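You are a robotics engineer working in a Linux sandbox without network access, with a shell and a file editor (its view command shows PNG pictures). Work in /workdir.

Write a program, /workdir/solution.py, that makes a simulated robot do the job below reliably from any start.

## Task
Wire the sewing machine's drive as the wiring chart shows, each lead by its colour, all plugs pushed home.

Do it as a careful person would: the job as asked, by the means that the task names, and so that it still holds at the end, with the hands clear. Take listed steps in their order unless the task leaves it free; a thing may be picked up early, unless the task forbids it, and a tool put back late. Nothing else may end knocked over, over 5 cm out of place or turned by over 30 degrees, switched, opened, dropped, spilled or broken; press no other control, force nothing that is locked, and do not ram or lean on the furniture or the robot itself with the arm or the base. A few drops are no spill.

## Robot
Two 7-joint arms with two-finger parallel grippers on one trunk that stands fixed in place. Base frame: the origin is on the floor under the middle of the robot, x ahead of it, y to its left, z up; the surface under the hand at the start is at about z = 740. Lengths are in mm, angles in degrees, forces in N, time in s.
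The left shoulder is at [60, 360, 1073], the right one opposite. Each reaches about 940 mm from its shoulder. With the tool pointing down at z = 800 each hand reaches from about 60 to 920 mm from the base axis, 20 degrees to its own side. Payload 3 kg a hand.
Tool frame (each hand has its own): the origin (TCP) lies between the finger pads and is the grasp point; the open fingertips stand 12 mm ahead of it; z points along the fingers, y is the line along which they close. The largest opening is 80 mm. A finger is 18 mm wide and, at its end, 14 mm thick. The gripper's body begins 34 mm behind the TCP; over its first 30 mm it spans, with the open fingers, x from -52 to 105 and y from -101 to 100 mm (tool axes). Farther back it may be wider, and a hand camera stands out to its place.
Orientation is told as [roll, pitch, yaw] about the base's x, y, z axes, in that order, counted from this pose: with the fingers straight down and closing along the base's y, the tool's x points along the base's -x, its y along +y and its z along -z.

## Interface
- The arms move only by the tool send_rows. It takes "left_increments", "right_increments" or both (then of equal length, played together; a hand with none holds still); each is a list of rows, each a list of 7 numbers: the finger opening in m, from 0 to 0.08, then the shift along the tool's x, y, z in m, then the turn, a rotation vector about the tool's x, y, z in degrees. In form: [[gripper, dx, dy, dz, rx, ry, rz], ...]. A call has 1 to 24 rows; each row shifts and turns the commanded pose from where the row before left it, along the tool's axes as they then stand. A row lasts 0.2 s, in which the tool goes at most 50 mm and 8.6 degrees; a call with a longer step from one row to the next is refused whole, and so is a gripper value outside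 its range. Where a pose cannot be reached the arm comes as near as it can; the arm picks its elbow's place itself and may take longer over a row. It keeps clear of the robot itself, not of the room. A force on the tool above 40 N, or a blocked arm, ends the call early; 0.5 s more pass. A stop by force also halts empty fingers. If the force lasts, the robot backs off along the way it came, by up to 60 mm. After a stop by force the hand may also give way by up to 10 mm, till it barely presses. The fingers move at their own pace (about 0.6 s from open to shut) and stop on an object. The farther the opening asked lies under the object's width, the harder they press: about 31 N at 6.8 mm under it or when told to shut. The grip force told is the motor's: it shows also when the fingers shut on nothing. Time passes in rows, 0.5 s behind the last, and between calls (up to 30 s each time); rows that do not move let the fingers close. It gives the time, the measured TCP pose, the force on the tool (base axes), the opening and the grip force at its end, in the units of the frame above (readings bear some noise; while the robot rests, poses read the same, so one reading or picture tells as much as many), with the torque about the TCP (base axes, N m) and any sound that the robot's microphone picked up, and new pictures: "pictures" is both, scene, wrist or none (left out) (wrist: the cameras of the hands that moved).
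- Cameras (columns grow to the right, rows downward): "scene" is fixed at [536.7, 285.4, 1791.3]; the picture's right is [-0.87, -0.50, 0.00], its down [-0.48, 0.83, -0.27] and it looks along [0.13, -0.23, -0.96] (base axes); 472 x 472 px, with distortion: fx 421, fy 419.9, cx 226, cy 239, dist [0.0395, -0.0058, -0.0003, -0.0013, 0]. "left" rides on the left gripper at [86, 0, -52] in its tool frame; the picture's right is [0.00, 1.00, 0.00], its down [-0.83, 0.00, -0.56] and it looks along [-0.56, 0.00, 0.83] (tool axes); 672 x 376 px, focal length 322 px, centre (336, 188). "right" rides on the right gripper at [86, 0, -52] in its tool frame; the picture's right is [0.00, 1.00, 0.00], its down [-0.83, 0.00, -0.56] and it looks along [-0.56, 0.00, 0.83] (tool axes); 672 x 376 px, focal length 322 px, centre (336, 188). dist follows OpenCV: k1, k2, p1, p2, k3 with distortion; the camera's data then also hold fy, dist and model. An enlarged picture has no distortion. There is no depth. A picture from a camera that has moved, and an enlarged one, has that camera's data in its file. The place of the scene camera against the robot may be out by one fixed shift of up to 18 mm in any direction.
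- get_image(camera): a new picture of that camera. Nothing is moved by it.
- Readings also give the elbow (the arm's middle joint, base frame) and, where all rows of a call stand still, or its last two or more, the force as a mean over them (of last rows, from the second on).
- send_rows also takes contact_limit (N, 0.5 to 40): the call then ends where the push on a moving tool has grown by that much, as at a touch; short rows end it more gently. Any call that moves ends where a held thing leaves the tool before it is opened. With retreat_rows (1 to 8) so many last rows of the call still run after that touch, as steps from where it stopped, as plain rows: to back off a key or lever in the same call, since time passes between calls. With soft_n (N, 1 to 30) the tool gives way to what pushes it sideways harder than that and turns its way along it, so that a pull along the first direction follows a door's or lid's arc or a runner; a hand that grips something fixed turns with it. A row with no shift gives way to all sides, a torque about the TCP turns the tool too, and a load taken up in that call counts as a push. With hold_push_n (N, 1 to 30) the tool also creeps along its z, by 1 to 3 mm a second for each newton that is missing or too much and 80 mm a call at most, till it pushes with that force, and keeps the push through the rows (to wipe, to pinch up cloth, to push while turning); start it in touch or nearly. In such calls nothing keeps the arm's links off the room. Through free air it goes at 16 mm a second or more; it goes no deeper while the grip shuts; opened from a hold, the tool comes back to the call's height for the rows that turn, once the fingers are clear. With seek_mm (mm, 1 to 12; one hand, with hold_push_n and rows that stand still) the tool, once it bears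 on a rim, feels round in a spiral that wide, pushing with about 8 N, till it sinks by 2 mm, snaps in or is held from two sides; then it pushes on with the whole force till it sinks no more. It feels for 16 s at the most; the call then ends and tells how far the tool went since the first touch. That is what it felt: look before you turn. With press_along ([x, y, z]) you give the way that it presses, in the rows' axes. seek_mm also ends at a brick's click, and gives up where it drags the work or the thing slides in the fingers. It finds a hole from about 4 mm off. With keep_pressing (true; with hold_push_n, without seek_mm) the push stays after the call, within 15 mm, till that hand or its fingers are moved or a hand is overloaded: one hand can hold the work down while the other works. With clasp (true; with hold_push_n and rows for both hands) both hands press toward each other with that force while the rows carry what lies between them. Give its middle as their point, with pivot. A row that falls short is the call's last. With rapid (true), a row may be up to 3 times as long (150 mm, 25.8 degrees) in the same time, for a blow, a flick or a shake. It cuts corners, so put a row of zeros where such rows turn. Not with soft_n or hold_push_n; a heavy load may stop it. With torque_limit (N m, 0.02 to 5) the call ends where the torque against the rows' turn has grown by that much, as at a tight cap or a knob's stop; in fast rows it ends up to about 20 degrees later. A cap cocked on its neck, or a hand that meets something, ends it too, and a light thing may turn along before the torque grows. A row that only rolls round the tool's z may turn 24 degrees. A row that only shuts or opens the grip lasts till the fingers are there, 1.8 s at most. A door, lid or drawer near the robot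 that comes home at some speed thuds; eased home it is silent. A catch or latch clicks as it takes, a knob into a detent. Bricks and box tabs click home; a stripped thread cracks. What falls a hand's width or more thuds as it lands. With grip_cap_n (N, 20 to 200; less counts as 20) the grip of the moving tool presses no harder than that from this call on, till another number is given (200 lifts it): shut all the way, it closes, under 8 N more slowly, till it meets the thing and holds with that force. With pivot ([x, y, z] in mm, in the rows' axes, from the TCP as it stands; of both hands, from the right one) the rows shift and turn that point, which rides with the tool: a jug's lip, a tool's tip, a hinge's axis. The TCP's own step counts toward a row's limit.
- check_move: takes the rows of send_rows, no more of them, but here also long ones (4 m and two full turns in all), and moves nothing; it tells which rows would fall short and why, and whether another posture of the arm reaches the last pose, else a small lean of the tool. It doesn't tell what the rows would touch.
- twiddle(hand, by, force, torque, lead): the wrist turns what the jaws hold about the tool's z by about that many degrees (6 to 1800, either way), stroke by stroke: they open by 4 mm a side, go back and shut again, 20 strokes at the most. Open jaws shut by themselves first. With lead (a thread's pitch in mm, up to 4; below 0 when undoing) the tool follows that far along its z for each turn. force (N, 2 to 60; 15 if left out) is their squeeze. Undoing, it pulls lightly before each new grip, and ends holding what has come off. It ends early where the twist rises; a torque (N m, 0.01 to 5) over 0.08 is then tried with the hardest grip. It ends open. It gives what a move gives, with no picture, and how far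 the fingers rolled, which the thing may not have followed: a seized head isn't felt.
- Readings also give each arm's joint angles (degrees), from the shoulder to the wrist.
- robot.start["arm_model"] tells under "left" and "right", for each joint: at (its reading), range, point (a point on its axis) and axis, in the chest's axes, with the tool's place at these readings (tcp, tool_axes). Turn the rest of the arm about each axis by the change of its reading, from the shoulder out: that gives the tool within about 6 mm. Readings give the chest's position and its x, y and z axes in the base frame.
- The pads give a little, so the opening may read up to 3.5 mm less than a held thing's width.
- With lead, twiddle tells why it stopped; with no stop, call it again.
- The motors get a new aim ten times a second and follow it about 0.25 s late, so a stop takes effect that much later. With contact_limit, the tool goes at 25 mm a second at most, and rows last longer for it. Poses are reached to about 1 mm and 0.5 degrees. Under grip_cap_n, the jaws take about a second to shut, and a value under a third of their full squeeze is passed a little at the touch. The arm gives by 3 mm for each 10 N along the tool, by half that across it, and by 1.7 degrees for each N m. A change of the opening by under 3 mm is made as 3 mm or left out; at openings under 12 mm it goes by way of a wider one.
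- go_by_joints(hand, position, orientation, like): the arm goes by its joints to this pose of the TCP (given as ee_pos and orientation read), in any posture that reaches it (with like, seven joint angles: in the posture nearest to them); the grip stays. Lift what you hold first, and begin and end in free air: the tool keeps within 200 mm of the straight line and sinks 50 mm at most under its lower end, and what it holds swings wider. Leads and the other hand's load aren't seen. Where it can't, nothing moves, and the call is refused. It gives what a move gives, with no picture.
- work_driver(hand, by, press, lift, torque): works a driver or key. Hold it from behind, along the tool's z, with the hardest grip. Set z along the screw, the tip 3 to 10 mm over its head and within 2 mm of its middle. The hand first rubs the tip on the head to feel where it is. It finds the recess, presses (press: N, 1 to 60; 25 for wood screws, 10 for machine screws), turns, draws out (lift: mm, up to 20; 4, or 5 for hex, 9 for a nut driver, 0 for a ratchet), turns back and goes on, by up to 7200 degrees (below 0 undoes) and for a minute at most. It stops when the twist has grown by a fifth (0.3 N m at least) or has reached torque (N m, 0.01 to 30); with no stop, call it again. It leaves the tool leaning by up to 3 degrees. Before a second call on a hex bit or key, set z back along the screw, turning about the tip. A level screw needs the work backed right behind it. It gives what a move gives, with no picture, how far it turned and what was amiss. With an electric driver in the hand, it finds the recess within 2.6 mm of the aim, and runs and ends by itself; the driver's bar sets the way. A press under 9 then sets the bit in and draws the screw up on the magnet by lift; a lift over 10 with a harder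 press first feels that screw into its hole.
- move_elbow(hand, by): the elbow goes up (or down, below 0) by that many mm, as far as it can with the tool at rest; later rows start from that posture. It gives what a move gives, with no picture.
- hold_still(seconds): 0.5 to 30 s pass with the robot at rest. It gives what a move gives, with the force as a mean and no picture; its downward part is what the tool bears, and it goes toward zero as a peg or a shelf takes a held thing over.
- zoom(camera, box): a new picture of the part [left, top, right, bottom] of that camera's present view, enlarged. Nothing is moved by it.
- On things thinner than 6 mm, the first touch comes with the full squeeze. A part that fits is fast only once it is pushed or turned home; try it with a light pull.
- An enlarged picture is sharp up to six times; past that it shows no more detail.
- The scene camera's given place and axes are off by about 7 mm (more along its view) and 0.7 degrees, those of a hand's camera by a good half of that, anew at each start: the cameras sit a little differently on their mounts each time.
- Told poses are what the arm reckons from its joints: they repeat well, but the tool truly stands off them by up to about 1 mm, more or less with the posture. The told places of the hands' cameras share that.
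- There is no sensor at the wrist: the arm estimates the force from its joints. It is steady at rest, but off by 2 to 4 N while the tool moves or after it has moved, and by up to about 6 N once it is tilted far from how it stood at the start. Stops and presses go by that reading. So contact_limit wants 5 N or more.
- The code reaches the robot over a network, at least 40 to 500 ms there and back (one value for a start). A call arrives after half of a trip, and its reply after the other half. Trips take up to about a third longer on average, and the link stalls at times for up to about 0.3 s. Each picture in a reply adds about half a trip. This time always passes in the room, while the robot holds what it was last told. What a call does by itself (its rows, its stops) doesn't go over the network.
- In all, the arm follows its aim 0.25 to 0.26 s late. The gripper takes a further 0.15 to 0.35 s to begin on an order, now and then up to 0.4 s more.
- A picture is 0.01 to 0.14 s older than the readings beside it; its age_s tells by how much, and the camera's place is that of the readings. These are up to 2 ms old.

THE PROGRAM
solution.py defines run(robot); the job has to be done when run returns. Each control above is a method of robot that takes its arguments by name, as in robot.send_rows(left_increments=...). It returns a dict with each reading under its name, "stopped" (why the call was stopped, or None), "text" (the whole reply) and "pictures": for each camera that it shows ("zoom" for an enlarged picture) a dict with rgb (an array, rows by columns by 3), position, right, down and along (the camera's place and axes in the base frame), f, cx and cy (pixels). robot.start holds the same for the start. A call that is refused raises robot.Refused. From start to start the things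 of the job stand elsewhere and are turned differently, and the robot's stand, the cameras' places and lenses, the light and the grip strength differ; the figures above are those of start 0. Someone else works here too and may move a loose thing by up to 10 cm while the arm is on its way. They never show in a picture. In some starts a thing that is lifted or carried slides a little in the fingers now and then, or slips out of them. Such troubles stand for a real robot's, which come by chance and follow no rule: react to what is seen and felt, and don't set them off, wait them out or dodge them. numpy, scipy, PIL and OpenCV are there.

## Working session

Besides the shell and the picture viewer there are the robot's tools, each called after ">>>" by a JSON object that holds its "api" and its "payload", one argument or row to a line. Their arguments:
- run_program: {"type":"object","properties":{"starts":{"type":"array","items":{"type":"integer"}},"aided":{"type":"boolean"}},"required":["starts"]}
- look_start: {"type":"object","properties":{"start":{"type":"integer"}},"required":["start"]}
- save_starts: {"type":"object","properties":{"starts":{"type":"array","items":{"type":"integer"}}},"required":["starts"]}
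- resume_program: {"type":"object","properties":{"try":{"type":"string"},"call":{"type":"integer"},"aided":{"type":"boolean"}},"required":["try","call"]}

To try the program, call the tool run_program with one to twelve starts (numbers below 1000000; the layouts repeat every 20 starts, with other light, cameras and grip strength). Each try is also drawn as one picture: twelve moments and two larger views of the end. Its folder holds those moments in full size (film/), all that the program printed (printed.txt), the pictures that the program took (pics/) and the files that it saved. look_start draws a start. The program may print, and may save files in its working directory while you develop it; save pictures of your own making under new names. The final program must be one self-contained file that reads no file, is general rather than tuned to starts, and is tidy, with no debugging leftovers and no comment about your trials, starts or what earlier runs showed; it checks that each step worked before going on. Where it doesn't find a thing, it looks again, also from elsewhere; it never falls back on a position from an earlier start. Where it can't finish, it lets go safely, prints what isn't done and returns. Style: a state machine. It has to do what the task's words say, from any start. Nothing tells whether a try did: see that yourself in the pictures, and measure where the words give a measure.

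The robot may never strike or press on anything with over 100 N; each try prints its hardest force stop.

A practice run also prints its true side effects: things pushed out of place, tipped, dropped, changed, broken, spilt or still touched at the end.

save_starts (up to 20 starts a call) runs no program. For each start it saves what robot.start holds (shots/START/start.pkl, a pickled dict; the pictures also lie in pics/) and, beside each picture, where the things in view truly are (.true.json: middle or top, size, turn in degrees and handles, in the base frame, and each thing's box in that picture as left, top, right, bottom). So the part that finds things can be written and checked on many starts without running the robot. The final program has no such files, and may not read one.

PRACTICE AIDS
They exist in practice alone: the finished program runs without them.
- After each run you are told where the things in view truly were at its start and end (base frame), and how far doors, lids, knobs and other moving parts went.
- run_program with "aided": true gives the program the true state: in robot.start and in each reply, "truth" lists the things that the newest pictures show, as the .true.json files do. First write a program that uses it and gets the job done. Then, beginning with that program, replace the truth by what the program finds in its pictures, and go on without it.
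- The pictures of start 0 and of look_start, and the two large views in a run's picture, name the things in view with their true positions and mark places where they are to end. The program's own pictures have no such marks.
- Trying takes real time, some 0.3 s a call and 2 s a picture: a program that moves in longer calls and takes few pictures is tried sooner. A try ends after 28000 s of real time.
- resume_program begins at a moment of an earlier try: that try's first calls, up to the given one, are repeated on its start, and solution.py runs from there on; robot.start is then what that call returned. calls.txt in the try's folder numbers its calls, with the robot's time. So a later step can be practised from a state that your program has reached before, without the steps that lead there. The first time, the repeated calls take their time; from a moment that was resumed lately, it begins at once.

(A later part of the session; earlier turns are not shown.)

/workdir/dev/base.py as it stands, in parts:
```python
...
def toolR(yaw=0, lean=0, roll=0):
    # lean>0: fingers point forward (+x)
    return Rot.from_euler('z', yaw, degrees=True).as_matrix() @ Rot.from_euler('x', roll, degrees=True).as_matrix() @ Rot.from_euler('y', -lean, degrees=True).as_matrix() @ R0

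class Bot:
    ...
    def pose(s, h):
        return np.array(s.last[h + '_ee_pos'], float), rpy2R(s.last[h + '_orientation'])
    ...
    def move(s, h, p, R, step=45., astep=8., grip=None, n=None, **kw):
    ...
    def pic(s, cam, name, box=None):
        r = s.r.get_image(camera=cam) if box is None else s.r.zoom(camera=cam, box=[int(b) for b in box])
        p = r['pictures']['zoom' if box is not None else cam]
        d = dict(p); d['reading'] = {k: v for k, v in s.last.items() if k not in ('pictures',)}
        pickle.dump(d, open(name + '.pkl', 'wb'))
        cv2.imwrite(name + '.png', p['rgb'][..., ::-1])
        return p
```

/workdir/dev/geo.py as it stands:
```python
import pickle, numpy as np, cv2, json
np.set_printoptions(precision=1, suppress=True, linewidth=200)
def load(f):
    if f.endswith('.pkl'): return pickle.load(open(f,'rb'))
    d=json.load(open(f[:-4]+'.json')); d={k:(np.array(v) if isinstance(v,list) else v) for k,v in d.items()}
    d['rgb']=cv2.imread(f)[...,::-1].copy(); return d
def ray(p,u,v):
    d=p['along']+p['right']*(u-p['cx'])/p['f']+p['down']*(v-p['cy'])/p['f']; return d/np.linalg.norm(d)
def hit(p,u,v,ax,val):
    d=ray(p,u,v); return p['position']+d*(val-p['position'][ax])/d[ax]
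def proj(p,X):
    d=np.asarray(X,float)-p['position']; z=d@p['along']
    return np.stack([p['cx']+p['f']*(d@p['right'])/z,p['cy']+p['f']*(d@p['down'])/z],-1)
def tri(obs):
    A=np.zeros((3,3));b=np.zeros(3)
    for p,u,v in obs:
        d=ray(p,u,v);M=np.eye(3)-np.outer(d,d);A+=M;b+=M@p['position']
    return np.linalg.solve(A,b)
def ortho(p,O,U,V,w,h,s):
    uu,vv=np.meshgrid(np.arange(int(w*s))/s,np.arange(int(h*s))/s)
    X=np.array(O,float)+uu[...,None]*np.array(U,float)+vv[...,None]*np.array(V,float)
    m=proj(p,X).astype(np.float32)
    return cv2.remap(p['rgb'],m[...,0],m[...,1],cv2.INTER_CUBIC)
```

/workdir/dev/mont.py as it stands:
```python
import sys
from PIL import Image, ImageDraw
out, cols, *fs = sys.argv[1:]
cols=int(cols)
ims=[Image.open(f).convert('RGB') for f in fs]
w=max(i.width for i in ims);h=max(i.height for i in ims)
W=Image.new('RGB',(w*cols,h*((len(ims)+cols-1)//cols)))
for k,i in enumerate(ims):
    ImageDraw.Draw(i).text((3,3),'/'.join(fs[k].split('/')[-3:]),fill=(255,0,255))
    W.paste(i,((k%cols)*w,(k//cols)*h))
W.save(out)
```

View /workdir/v/m.png

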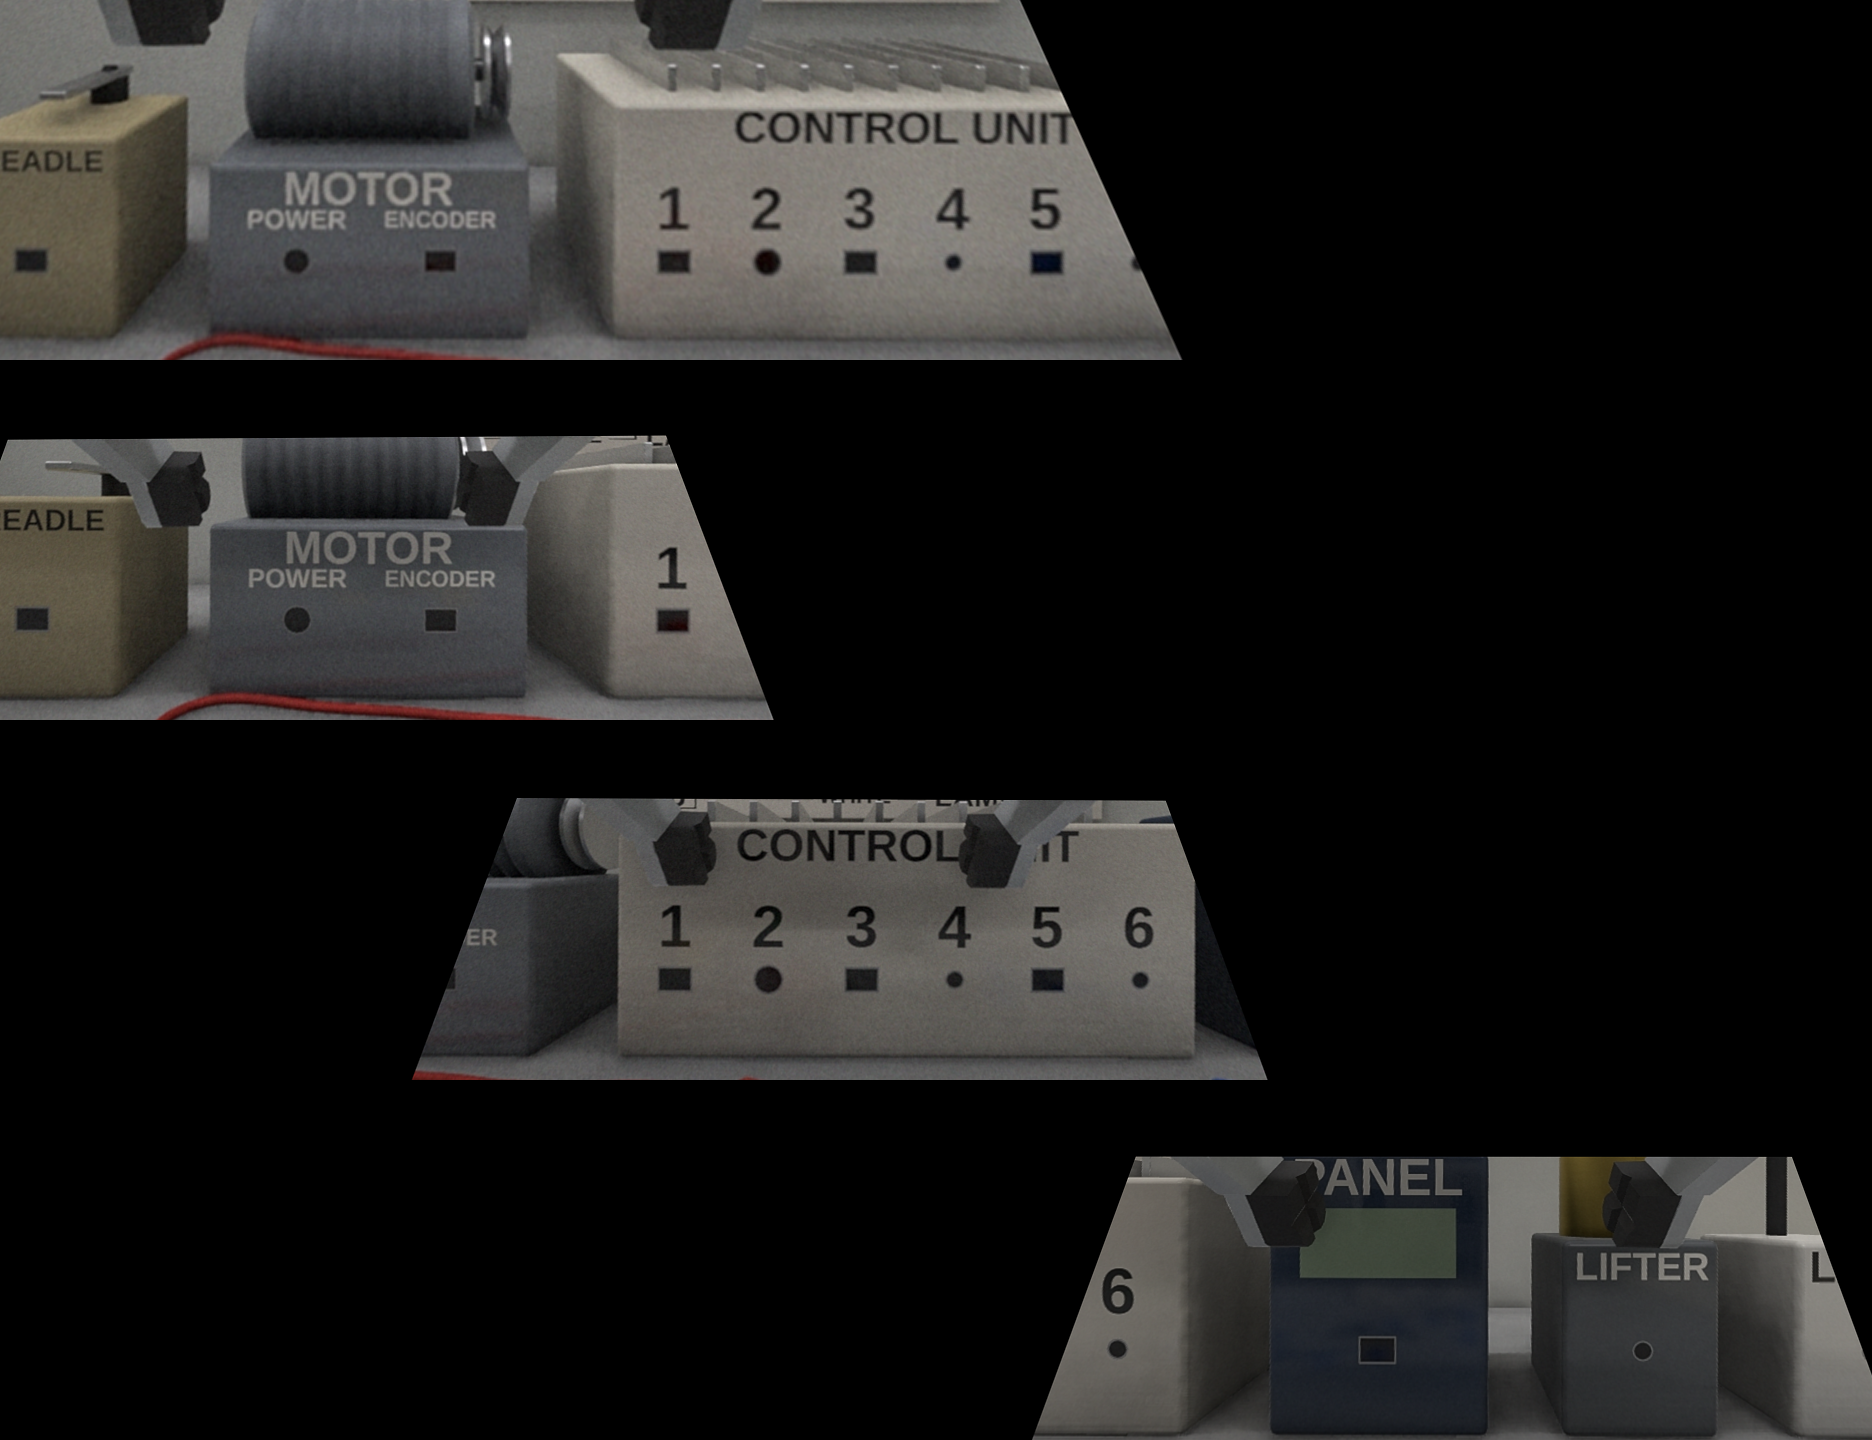

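```bash
cd /workdir; cat > dev/e2.py <<'EOF'
def run(robot):
    b = Bot(robot)
    b.move('left', [600, 200, 950], toolR(0, 0), grip=16)
    b.move('right', [600, -130, 1000], toolR(0, 0))
    b.move('right', [600, -130, 1000], toolR(90, 0))
    b.move('right', [600, -30, 1000], toolR(90, 56))
    b.pic('right', 'b1')
    b.pic('right', 'b1z', [168, 94, 504, 282])
    b.move('right', [600, -30, 960], toolR(90, 56))
    b.pic('right', 'b1b')
    b.pic('right', 'b1bz', [224, 125, 448, 251])
    b.move('right', [600, -130, 1000], toolR(90, 56))
    b.move('left', [600, 200, 950], toolR(-90, 0), grip=16)
    b.move('right', [600, -60, 1000], toolR(90, 56))
    b.pic('right', 'b2')
    b.pic('right', 'b2z', [168, 94, 504, 282])
    b.move('right', [600, -30, 960], toolR(90, 56))
    b.pic('right', 'b2b')
    b.pic('right', 'b2bz', [224, 125, 448, 251])
    b.pic('left', 'b3')
    b.move('left', [600, 200, 950], toolR(-90, 0), grip=0, n=5)
    b.pic('left', 'b4')
    b.pic('right', 'b4z', [224, 125, 448, 251])
    b.pic('scene', 's')
EOF
cat dev/base.py dev/e2.py > solution.py
```

```text
(no output)
```

>>> {"api": "run_program", "payload": {
  "starts": [0],
  "aided": true
}}

```text
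start 0: the program ran to its end; ended at 22 s after 22 calls; force stops 0; side effects: none; picture: runs/004_start0/film.png
truly, at the start (base frame, mm): red lead middle [710.0, 291.0, 743.0]; red plug middle [697.0, 145.0, 749.0], turned -23.0 degrees; red plug middle [664.0, 159.0, 749.0], turned -23.0 degrees; yellow lead middle [574.0, 377.0, 744.0]; yellow plug middle [609.0, 234.0, 747.0], turned 8.0 degrees; yellow plug middle [573.0, 235.0, 747.0], turned 5.0 degrees; green lead middle [541.0, 336.0, 743.0]; green plug middle [532.0, 192.0, 747.0], turned -9.0 degrees; green plug middle [497.0, 199.0, 747.0], turned -9.0 degrees; blue lead middle [617.0, -113.0, 744.0]; blue plug middle [700.0, 0.0, 747.0], turned -24.0 degrees; blue plug middle [668.0, 28.0, 747.0], turned -28.0 degrees; black lead middle [601.0, -60.0, 744.0]; black plug middle [609.0, 80.0, 746.0], turned 6.0 degrees; black plug middle [573.0, 81.0, 746.0], turned 1.0 degrees; white lead middle [481.0, -168.0, 743.0]
truly, at the end (base frame, mm): red lead middle [710.0, 291.0, 743.0]; red plug middle [697.0, 145.0, 749.0], turned -23.0 degrees; red plug middle [664.0, 159.0, 749.0], turned -23.0 degrees; yellow lead middle [574.0, 377.0, 744.0]; yellow plug middle [609.0, 234.0, 747.0], turned 8.0 degrees; yellow plug middle [573.0, 235.0, 747.0], turned 5.0 degrees; green lead middle [541.0, 336.0, 743.0]; green plug middle [532.0, 192.0, 747.0], turned -9.0 degrees; green plug middle [497.0, 199.0, 747.0], turned -9.0 degrees; blue lead middle [617.0, -113.0, 744.0]; blue plug middle [700.0, 0.0, 747.0], turned -24.0 degrees; blue plug middle [668.0, 28.0, 747.0], turned -28.0 degrees; black lead middle [601.0, -60.0, 744.0]; black plug middle [609.0, 80.0, 746.0],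 turned 6.0 degrees; black plug middle [573.0, 81.0, 746.0], turned 1.0 degrees; white lead middle [481.0, -168.0, 743.0]
left move [600 200 950] -> [599.6 200.4 950.3] ang err 0.28 F [-2.5, 0.3, 1.5] w 15.4 J [5.5, 11.5, 11.2, 123.0, -3.0, 45.9, 18.7] t 2.6
right move [ 600 -130 1000] -> [ 599.8 -130.8 1000. ] ang err 0.17 F [1.0, 1.2, -0.6] w 79.9 J [15.5, 10.9, 7.8, 115.6, -2.0, 53.6, 24.4] t 3.8
right move [ 600 -130 1000] -> [ 600.3 -129.8 1000.4] ang err 0.24 F [1.2, 1.8, -1.6] w 79.9 J [8.3, 11.4, 15.4, 115.2, -3.8, 54.0, -64.5] t 6.9
right move [ 600  -30 1000] -> [ 599.8  -29.5 1000.7] ang err 0.33 F [0.6, 0.5, 1.2] w 79.9 J [-6.4, 17.4, 30.5, 118.4, 69.0, 46.1, -119.6] t 9.2
right move [600 -30 960] -> [599.6 -29.4 960.4] ang err 0.23 F [0.3, 0.2, 0.8] w 79.9 J [-5.8, 22.1, 30.3, 118.1, 69.9, 43.5, -123.4] t 10.6
right move [ 600 -130 1000] -> [ 600.5 -131.3  999.1] ang err 0.35 F [2.1, -0.7, 1.2] w 79.9 J [-14.0, 12.7, 25.8, 123.1, 65.7, 56.0, -123.7] t 12.4
left move [600 200 950] -> [599.9 200.3 950.5] ang err 0.32 F [-2.1, 0.8, -0.8] w 15.4 J [-2.9, 11.9, 19.7, 123.1, -5.4, 45.7, -70.1] t 16.2
right move [ 600  -60 1000] -> [600.7 -60.1 999.9] ang err 0.53 F [0.5, 0.0, 0.5] w 79.9 J [-8.5, 15.7, 29.1, 120.0, 67.5, 48.8, -120.0] t 17.2
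right move [600 -30 960] -> [600.  -29.3 960.2] ang err 0.27 F [0.6, -0.4, 0.6] w 79.9 J [-5.8, 22.0, 30.4, 118.2, 70.5, 43.3, -124.2] t 18.8
left move [600 200 950] -> [600.  200.1 949.2] ang err 0.22 F [-1.1, 1.5, -1.4] w 0.0 J [-2.8, 12.1, 19.6, 123.1, -5.5, 45.6, -69.5] t 21.4
```

```bash
cd /workdir/runs/004_start0; python3 -c "
import sys; sys.path.insert(0,'../../dev')
from geo import *
ims=[]
for n in ['b1','b2']:
    p=load(n+'.pkl'); T=np.array(p['reading']['left_ee_pos']); s=3.5
    im=ortho(p,T+[-130,0,200],[1,0,0],[0,0,-1],260,230,s)
    im=np.clip(im*1.5,0,255).astype(np.uint8)
    for k in range(-120,130,20):
        cv2.line(im,(int((k+130)*s),0),(int((k+130)*s),2000),(255,255,0) if k==0 else (0,120,0),1)
    for k in range(-20,200,20):
        cv2.line(im,(0,int((200-k)*s)),(2000,int((200-k)*s)),(255,255,0) if k==0 else (0,120,0),1)
    ims.append(im); print(p['position'],T)
cv2.imwrite('../../v/m2.png',np.hstack(ims)[...,::-1])
"; python3 ../../dev/mont.py ../../v/m.png 2 b1.png b1z.png b1b.png b1bz.png b2.png b2z.png b2b.png b2bz.png b3.png b4.png
```

```text
[ 600.3 -120.9  957.5] [599.7 200.4 950.4]
[ 600.7 -151.4  958.3] [600.  199.9 950.6]
```

View /workdir/v/m.png

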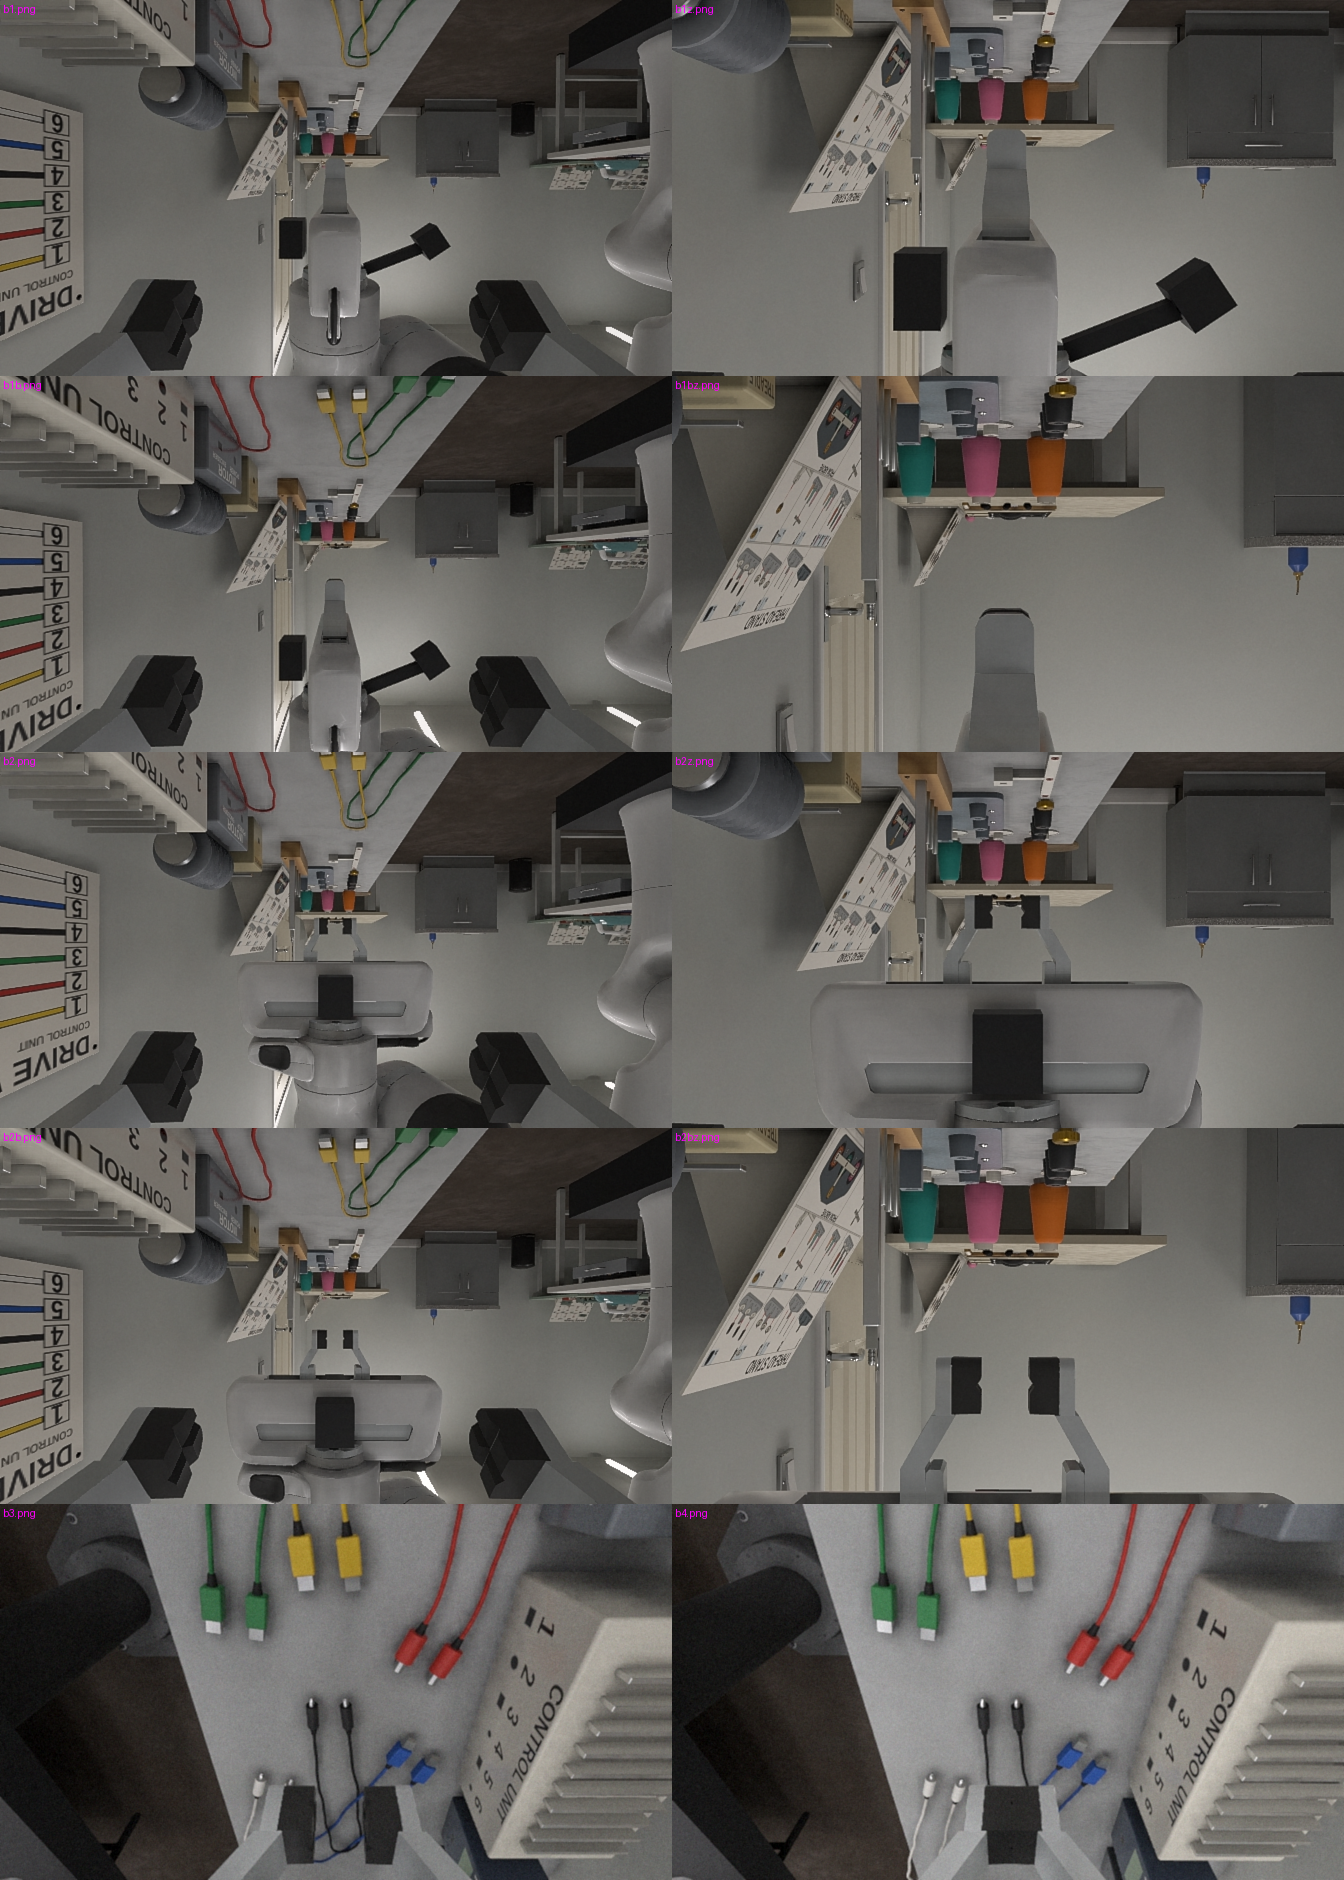

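View /workdir/v/m2.png

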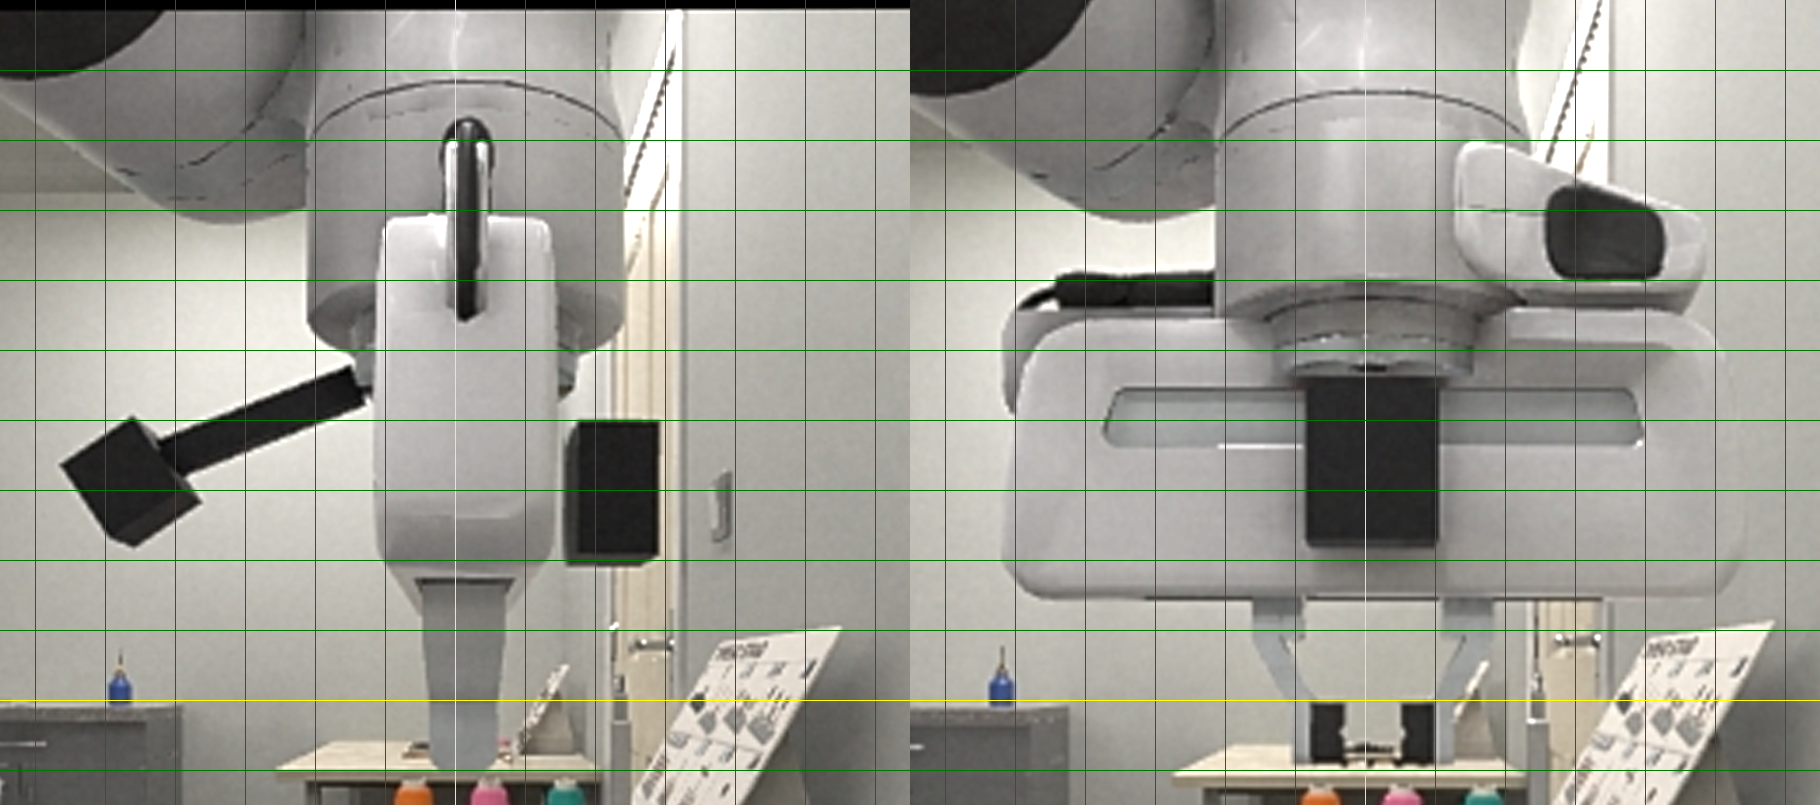

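```bash
cd /workdir/runs/003_start0; python3 -c "
import sys; sys.path.insert(0,'../../dev')
from geo import *
ims=[]
s=12
for n,c,z in [('a4z',(609,234),754),('a6z',(573,81),746.5),('a4',(664,159),749)]:
    p=load(n+'.pkl')
    im=ortho(p,[c[0]+20,c[1]+45,z],[0,-1,0],[-1,0,0],90,36,s)
    for k in range(0,90,5): cv2.line(im,(k*s,0),(k*s,20 if k%10 else 40),(255,0,255),1)
    ims.append(im); print(p['position'])
    if n=='a4z': print([t['name'] for t in p['reading']['truth']])
cv2.imwrite('../../v/m2.png',np.vstack(ims)[...,::-1])
"; cd /workdir; python3 -c "
import sys; sys.path.insert(0,'dev')
from geo import *
ims=[]
for i in range(20):
    s=pickle.load(open(f'shots/{i}/start.pkl','rb'))['pictures']
    a=ortho(s['left'],[850,700,740],[0,-1,0],[-1,0,0],1200,550,0.5)
    b=ortho(s['right'],[850,700,740],[0,-1,0],[-1,0,0],1200,550,0.5)
    m=np.zeros(a.shape[:2],bool); m[:,:310]=True
    m=(m&(a.sum(2)>0))|(b.sum(2)==0)
    im=np.where(m[...,None],a,b).copy()
    for x in (700,600,500,400): cv2.line(im,(0,(850-x)//2),(30,(850-x)//2),(255,0,255),1)
    cv2.putText(im,str(i),(560,260),0,0.6,(255,0,255),2)
    ims.append(im)
ims.append(ims[0]*0)
cv2.imwrite('v/m.png',np.vstack([np.hstack(ims[k*3:k*3+3]) for k in range(7)])[...,::-1])
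"
```

```text
[597.4 199.4 921.8]
['red lead', 'red plug', 'red plug', 'yellow lead', 'yellow plug', 'yellow plug', 'green lead', 'green plug', 'green plug', 'blue lead', 'blue plug', 'blue plug', 'black lead', 'black plug', 'black plug', 'white lead']
[538.2  19.6 928.6]
[597.4 199.4 921.8]
```

View /workdir/v/m.png

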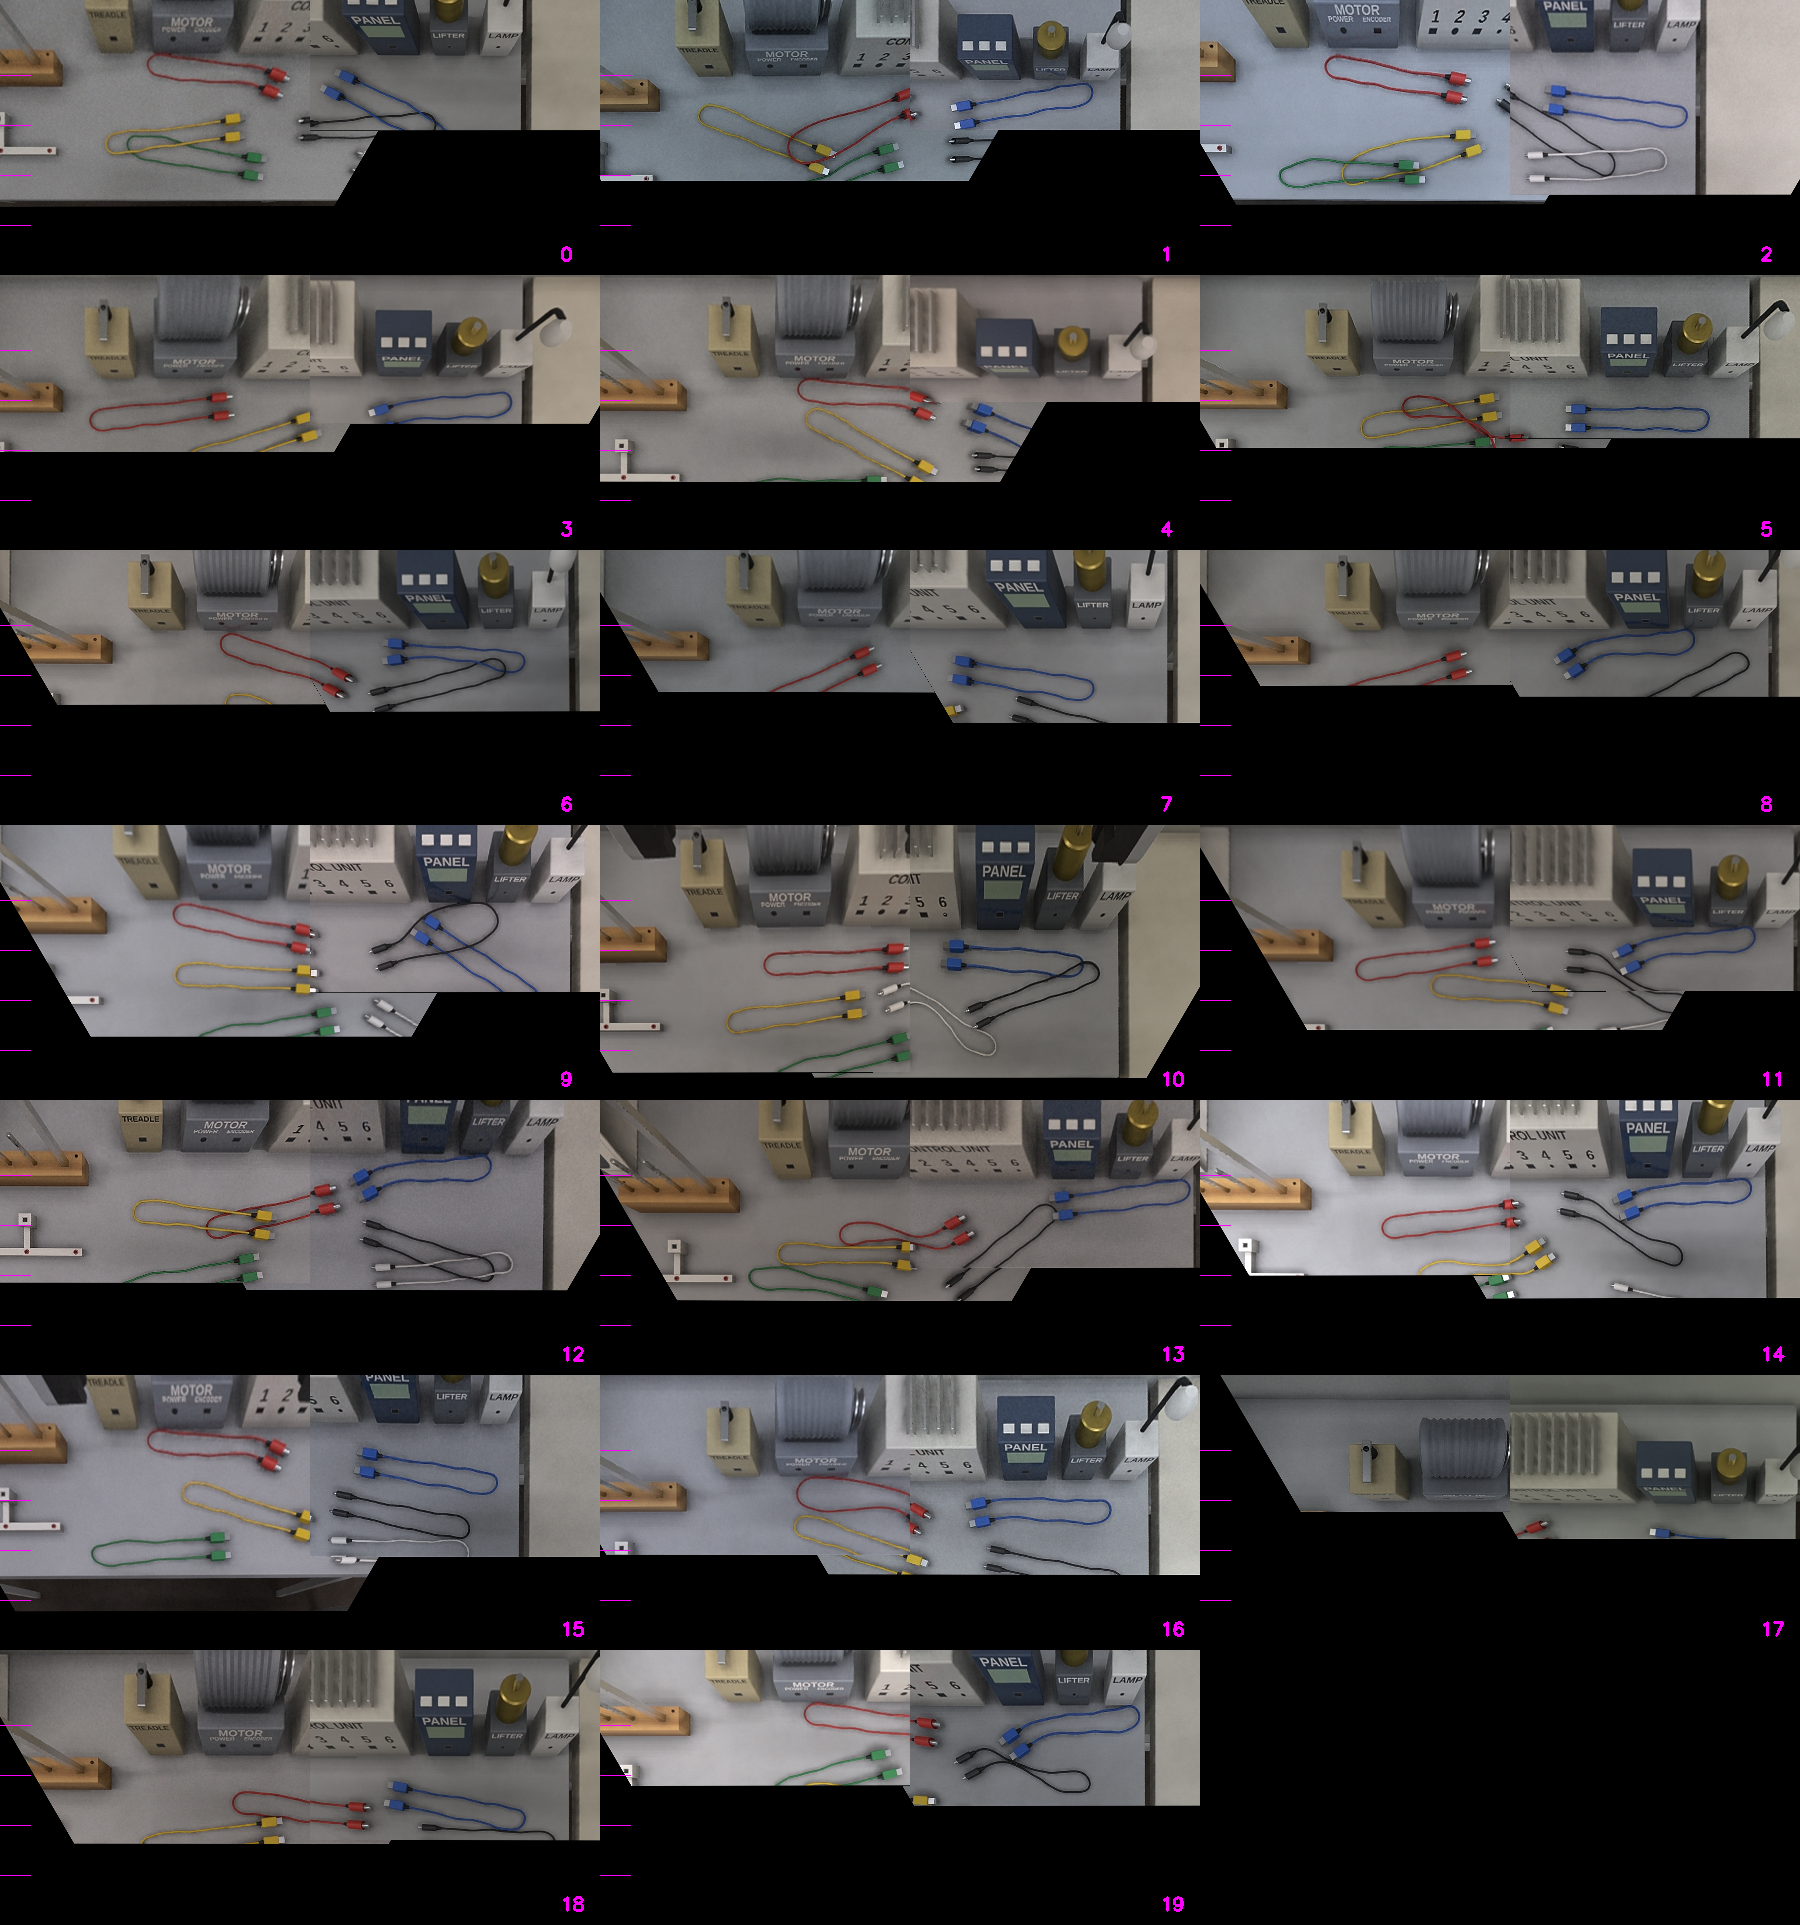

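View /workdir/v/m2.png

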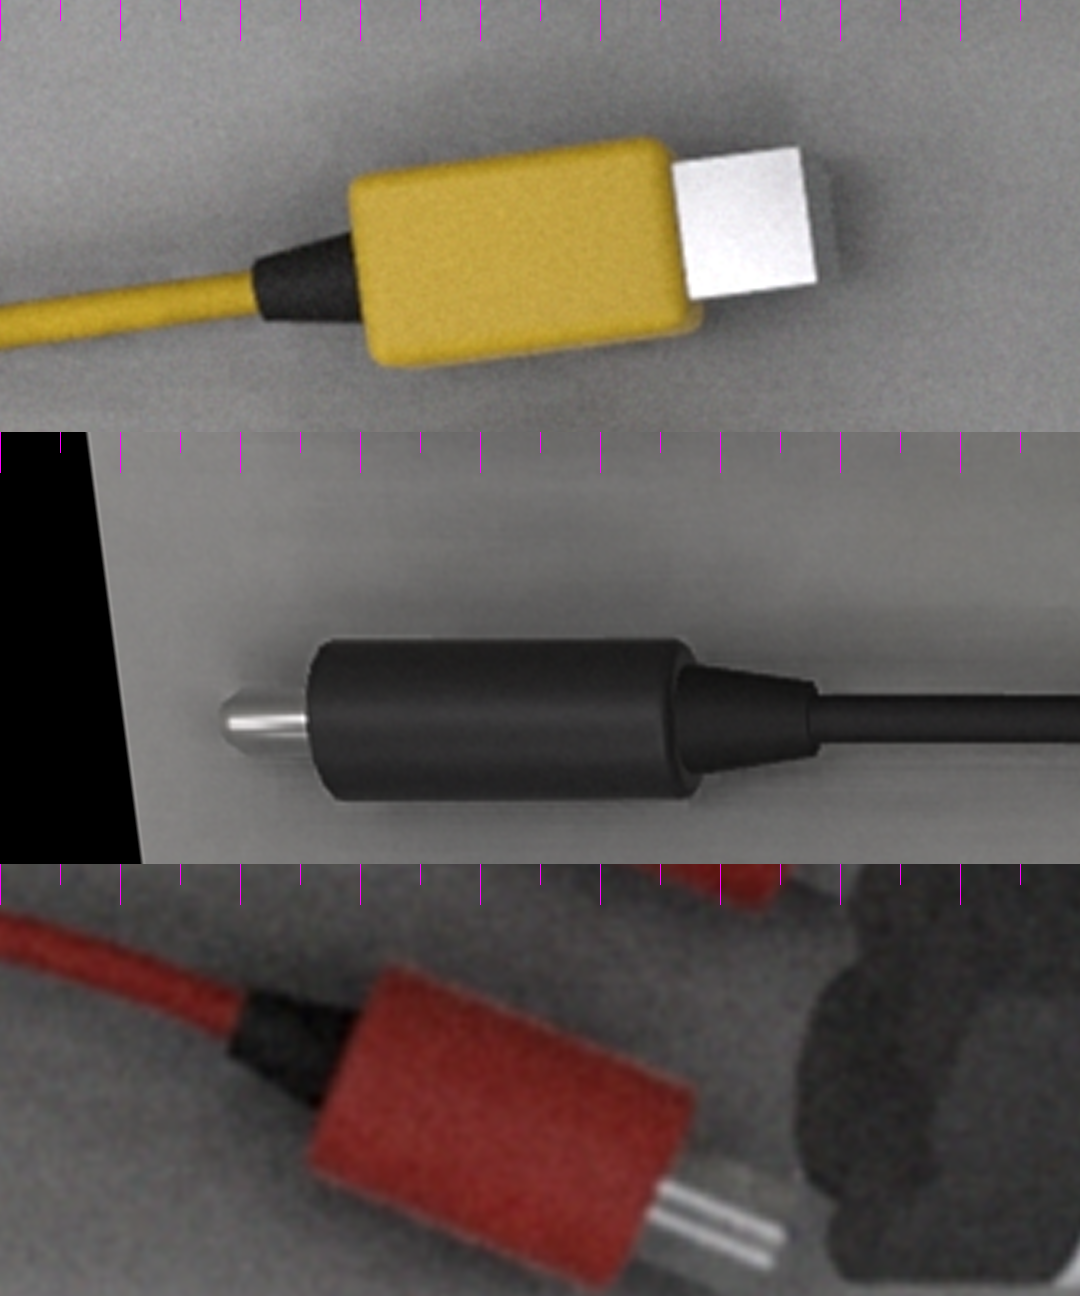

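```bash
cd /workdir; cat >> dev/base.py <<'EOF'

def lookR(direction, yaw=None):
    d = np.array(direction, float); d /= np.linalg.norm(d)
    yaw = np.degrees(np.arctan2(d[1], d[0]))
    lean = np.degrees(np.arccos(-d[2])) - 34.2
    return toolR(yaw, lean)
CAM = np.array([86., 0, -52])
def look_pose(cam_pos, target):
    R = lookR(np.array(target, float) - cam_pos)
    return np.array(cam_pos, float) - R @ CAM, R
def proj(p,X):
    d=np.asarray(X,float)-p['position']; z=d@p['along']
    return np.stack([p['cx']+p['f']*(d@p['right'])/z,p['cy']+p['f']*(d@p['down'])/z],-1)
def brief(r, h):
    print('   ', r['stopped'], r[h+'_ee_pos'], r[h+'_orientation'], 'F', r[h+'_ft_force'], 'T', r[h+'_ft_torque'], 'w', r[h+'_grip_width'], r[h+'_finger_force'], 't', r['t'],
          [l for l in r['text'].split('\n') if not l.startswith(('left_', 'right_', 't:', 'chest', 'left joints', 'right joints'))])
EOF
cat > dev/e3.py <<'EOF'
def plugs(b, name):
    r = b.r.get_image(camera='scene')
    return [t for t in r['truth'] if t['name'] == name + ' plug']
def run(robot):
    b = Bot(robot); h = 'left'
    c = np.array([609., 234, 747]); yaw = -82
    d = np.array([np.cos(np.radians(yaw)), np.sin(np.radians(yaw)), 0])
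    T = c + d * (13.5 - 23); T[2] = 756.4
    R = toolR(yaw, 30)
    b.move(h, T + [0, 0, 100], R, grip=30)
    b.move(h, T + [0, 0, 25], R)
    b.pic(h, 'c0')
    b.move(h, T, R, step=8, contact_limit=8)
    b.pic(h, 'c1')
    brief(b.move(h, T, R, grip=0, n=1), h)
    b.pic(h, 'c2')
    b.move(h, T + [0, 0, 60], R)
    b.pic(h, 'c3')
    print(plugs(b, 'yellow'))
    b.move(h, [620, 200, 815], toolR(0, 30))
    S = np.array([745, 199.5, 772])
    b.move(h, S + [-23 - 12 - 15, 0, 9.4 + 25], toolR(0, 30))
    b.pic(h, 'c4')
    b.move(h, S + [-23 - 12 - 15, 0, 9.4], toolR(0, 30))
    b.pic(h, 'c5')
    print(plugs(b, 'yellow'))
    p, Q = look_pose([690, -120, 880], S + [-15, 0, 0])
    b.move('right', p + [0, 0, 80], Q)
    b.move('right', p, Q)
    b.pic('right', 'c6')
    b.pic('right', 'c6z', [280, 156, 392, 220])
    for k in range(8):
        p, _ = b.pose(h)
        brief(b.move(h, S + [-23 - 12 - 9 + 3 * k, 0, 9.4], toolR(0, 30), n=2, contact_limit=30), h)
        print(plugs(b, 'yellow'))
        b.pic('right', 'd%d' % k, [280, 156, 392, 220])
EOF
cat dev/base.py dev/e3.py > solution.py
```

```text
(no output)
```

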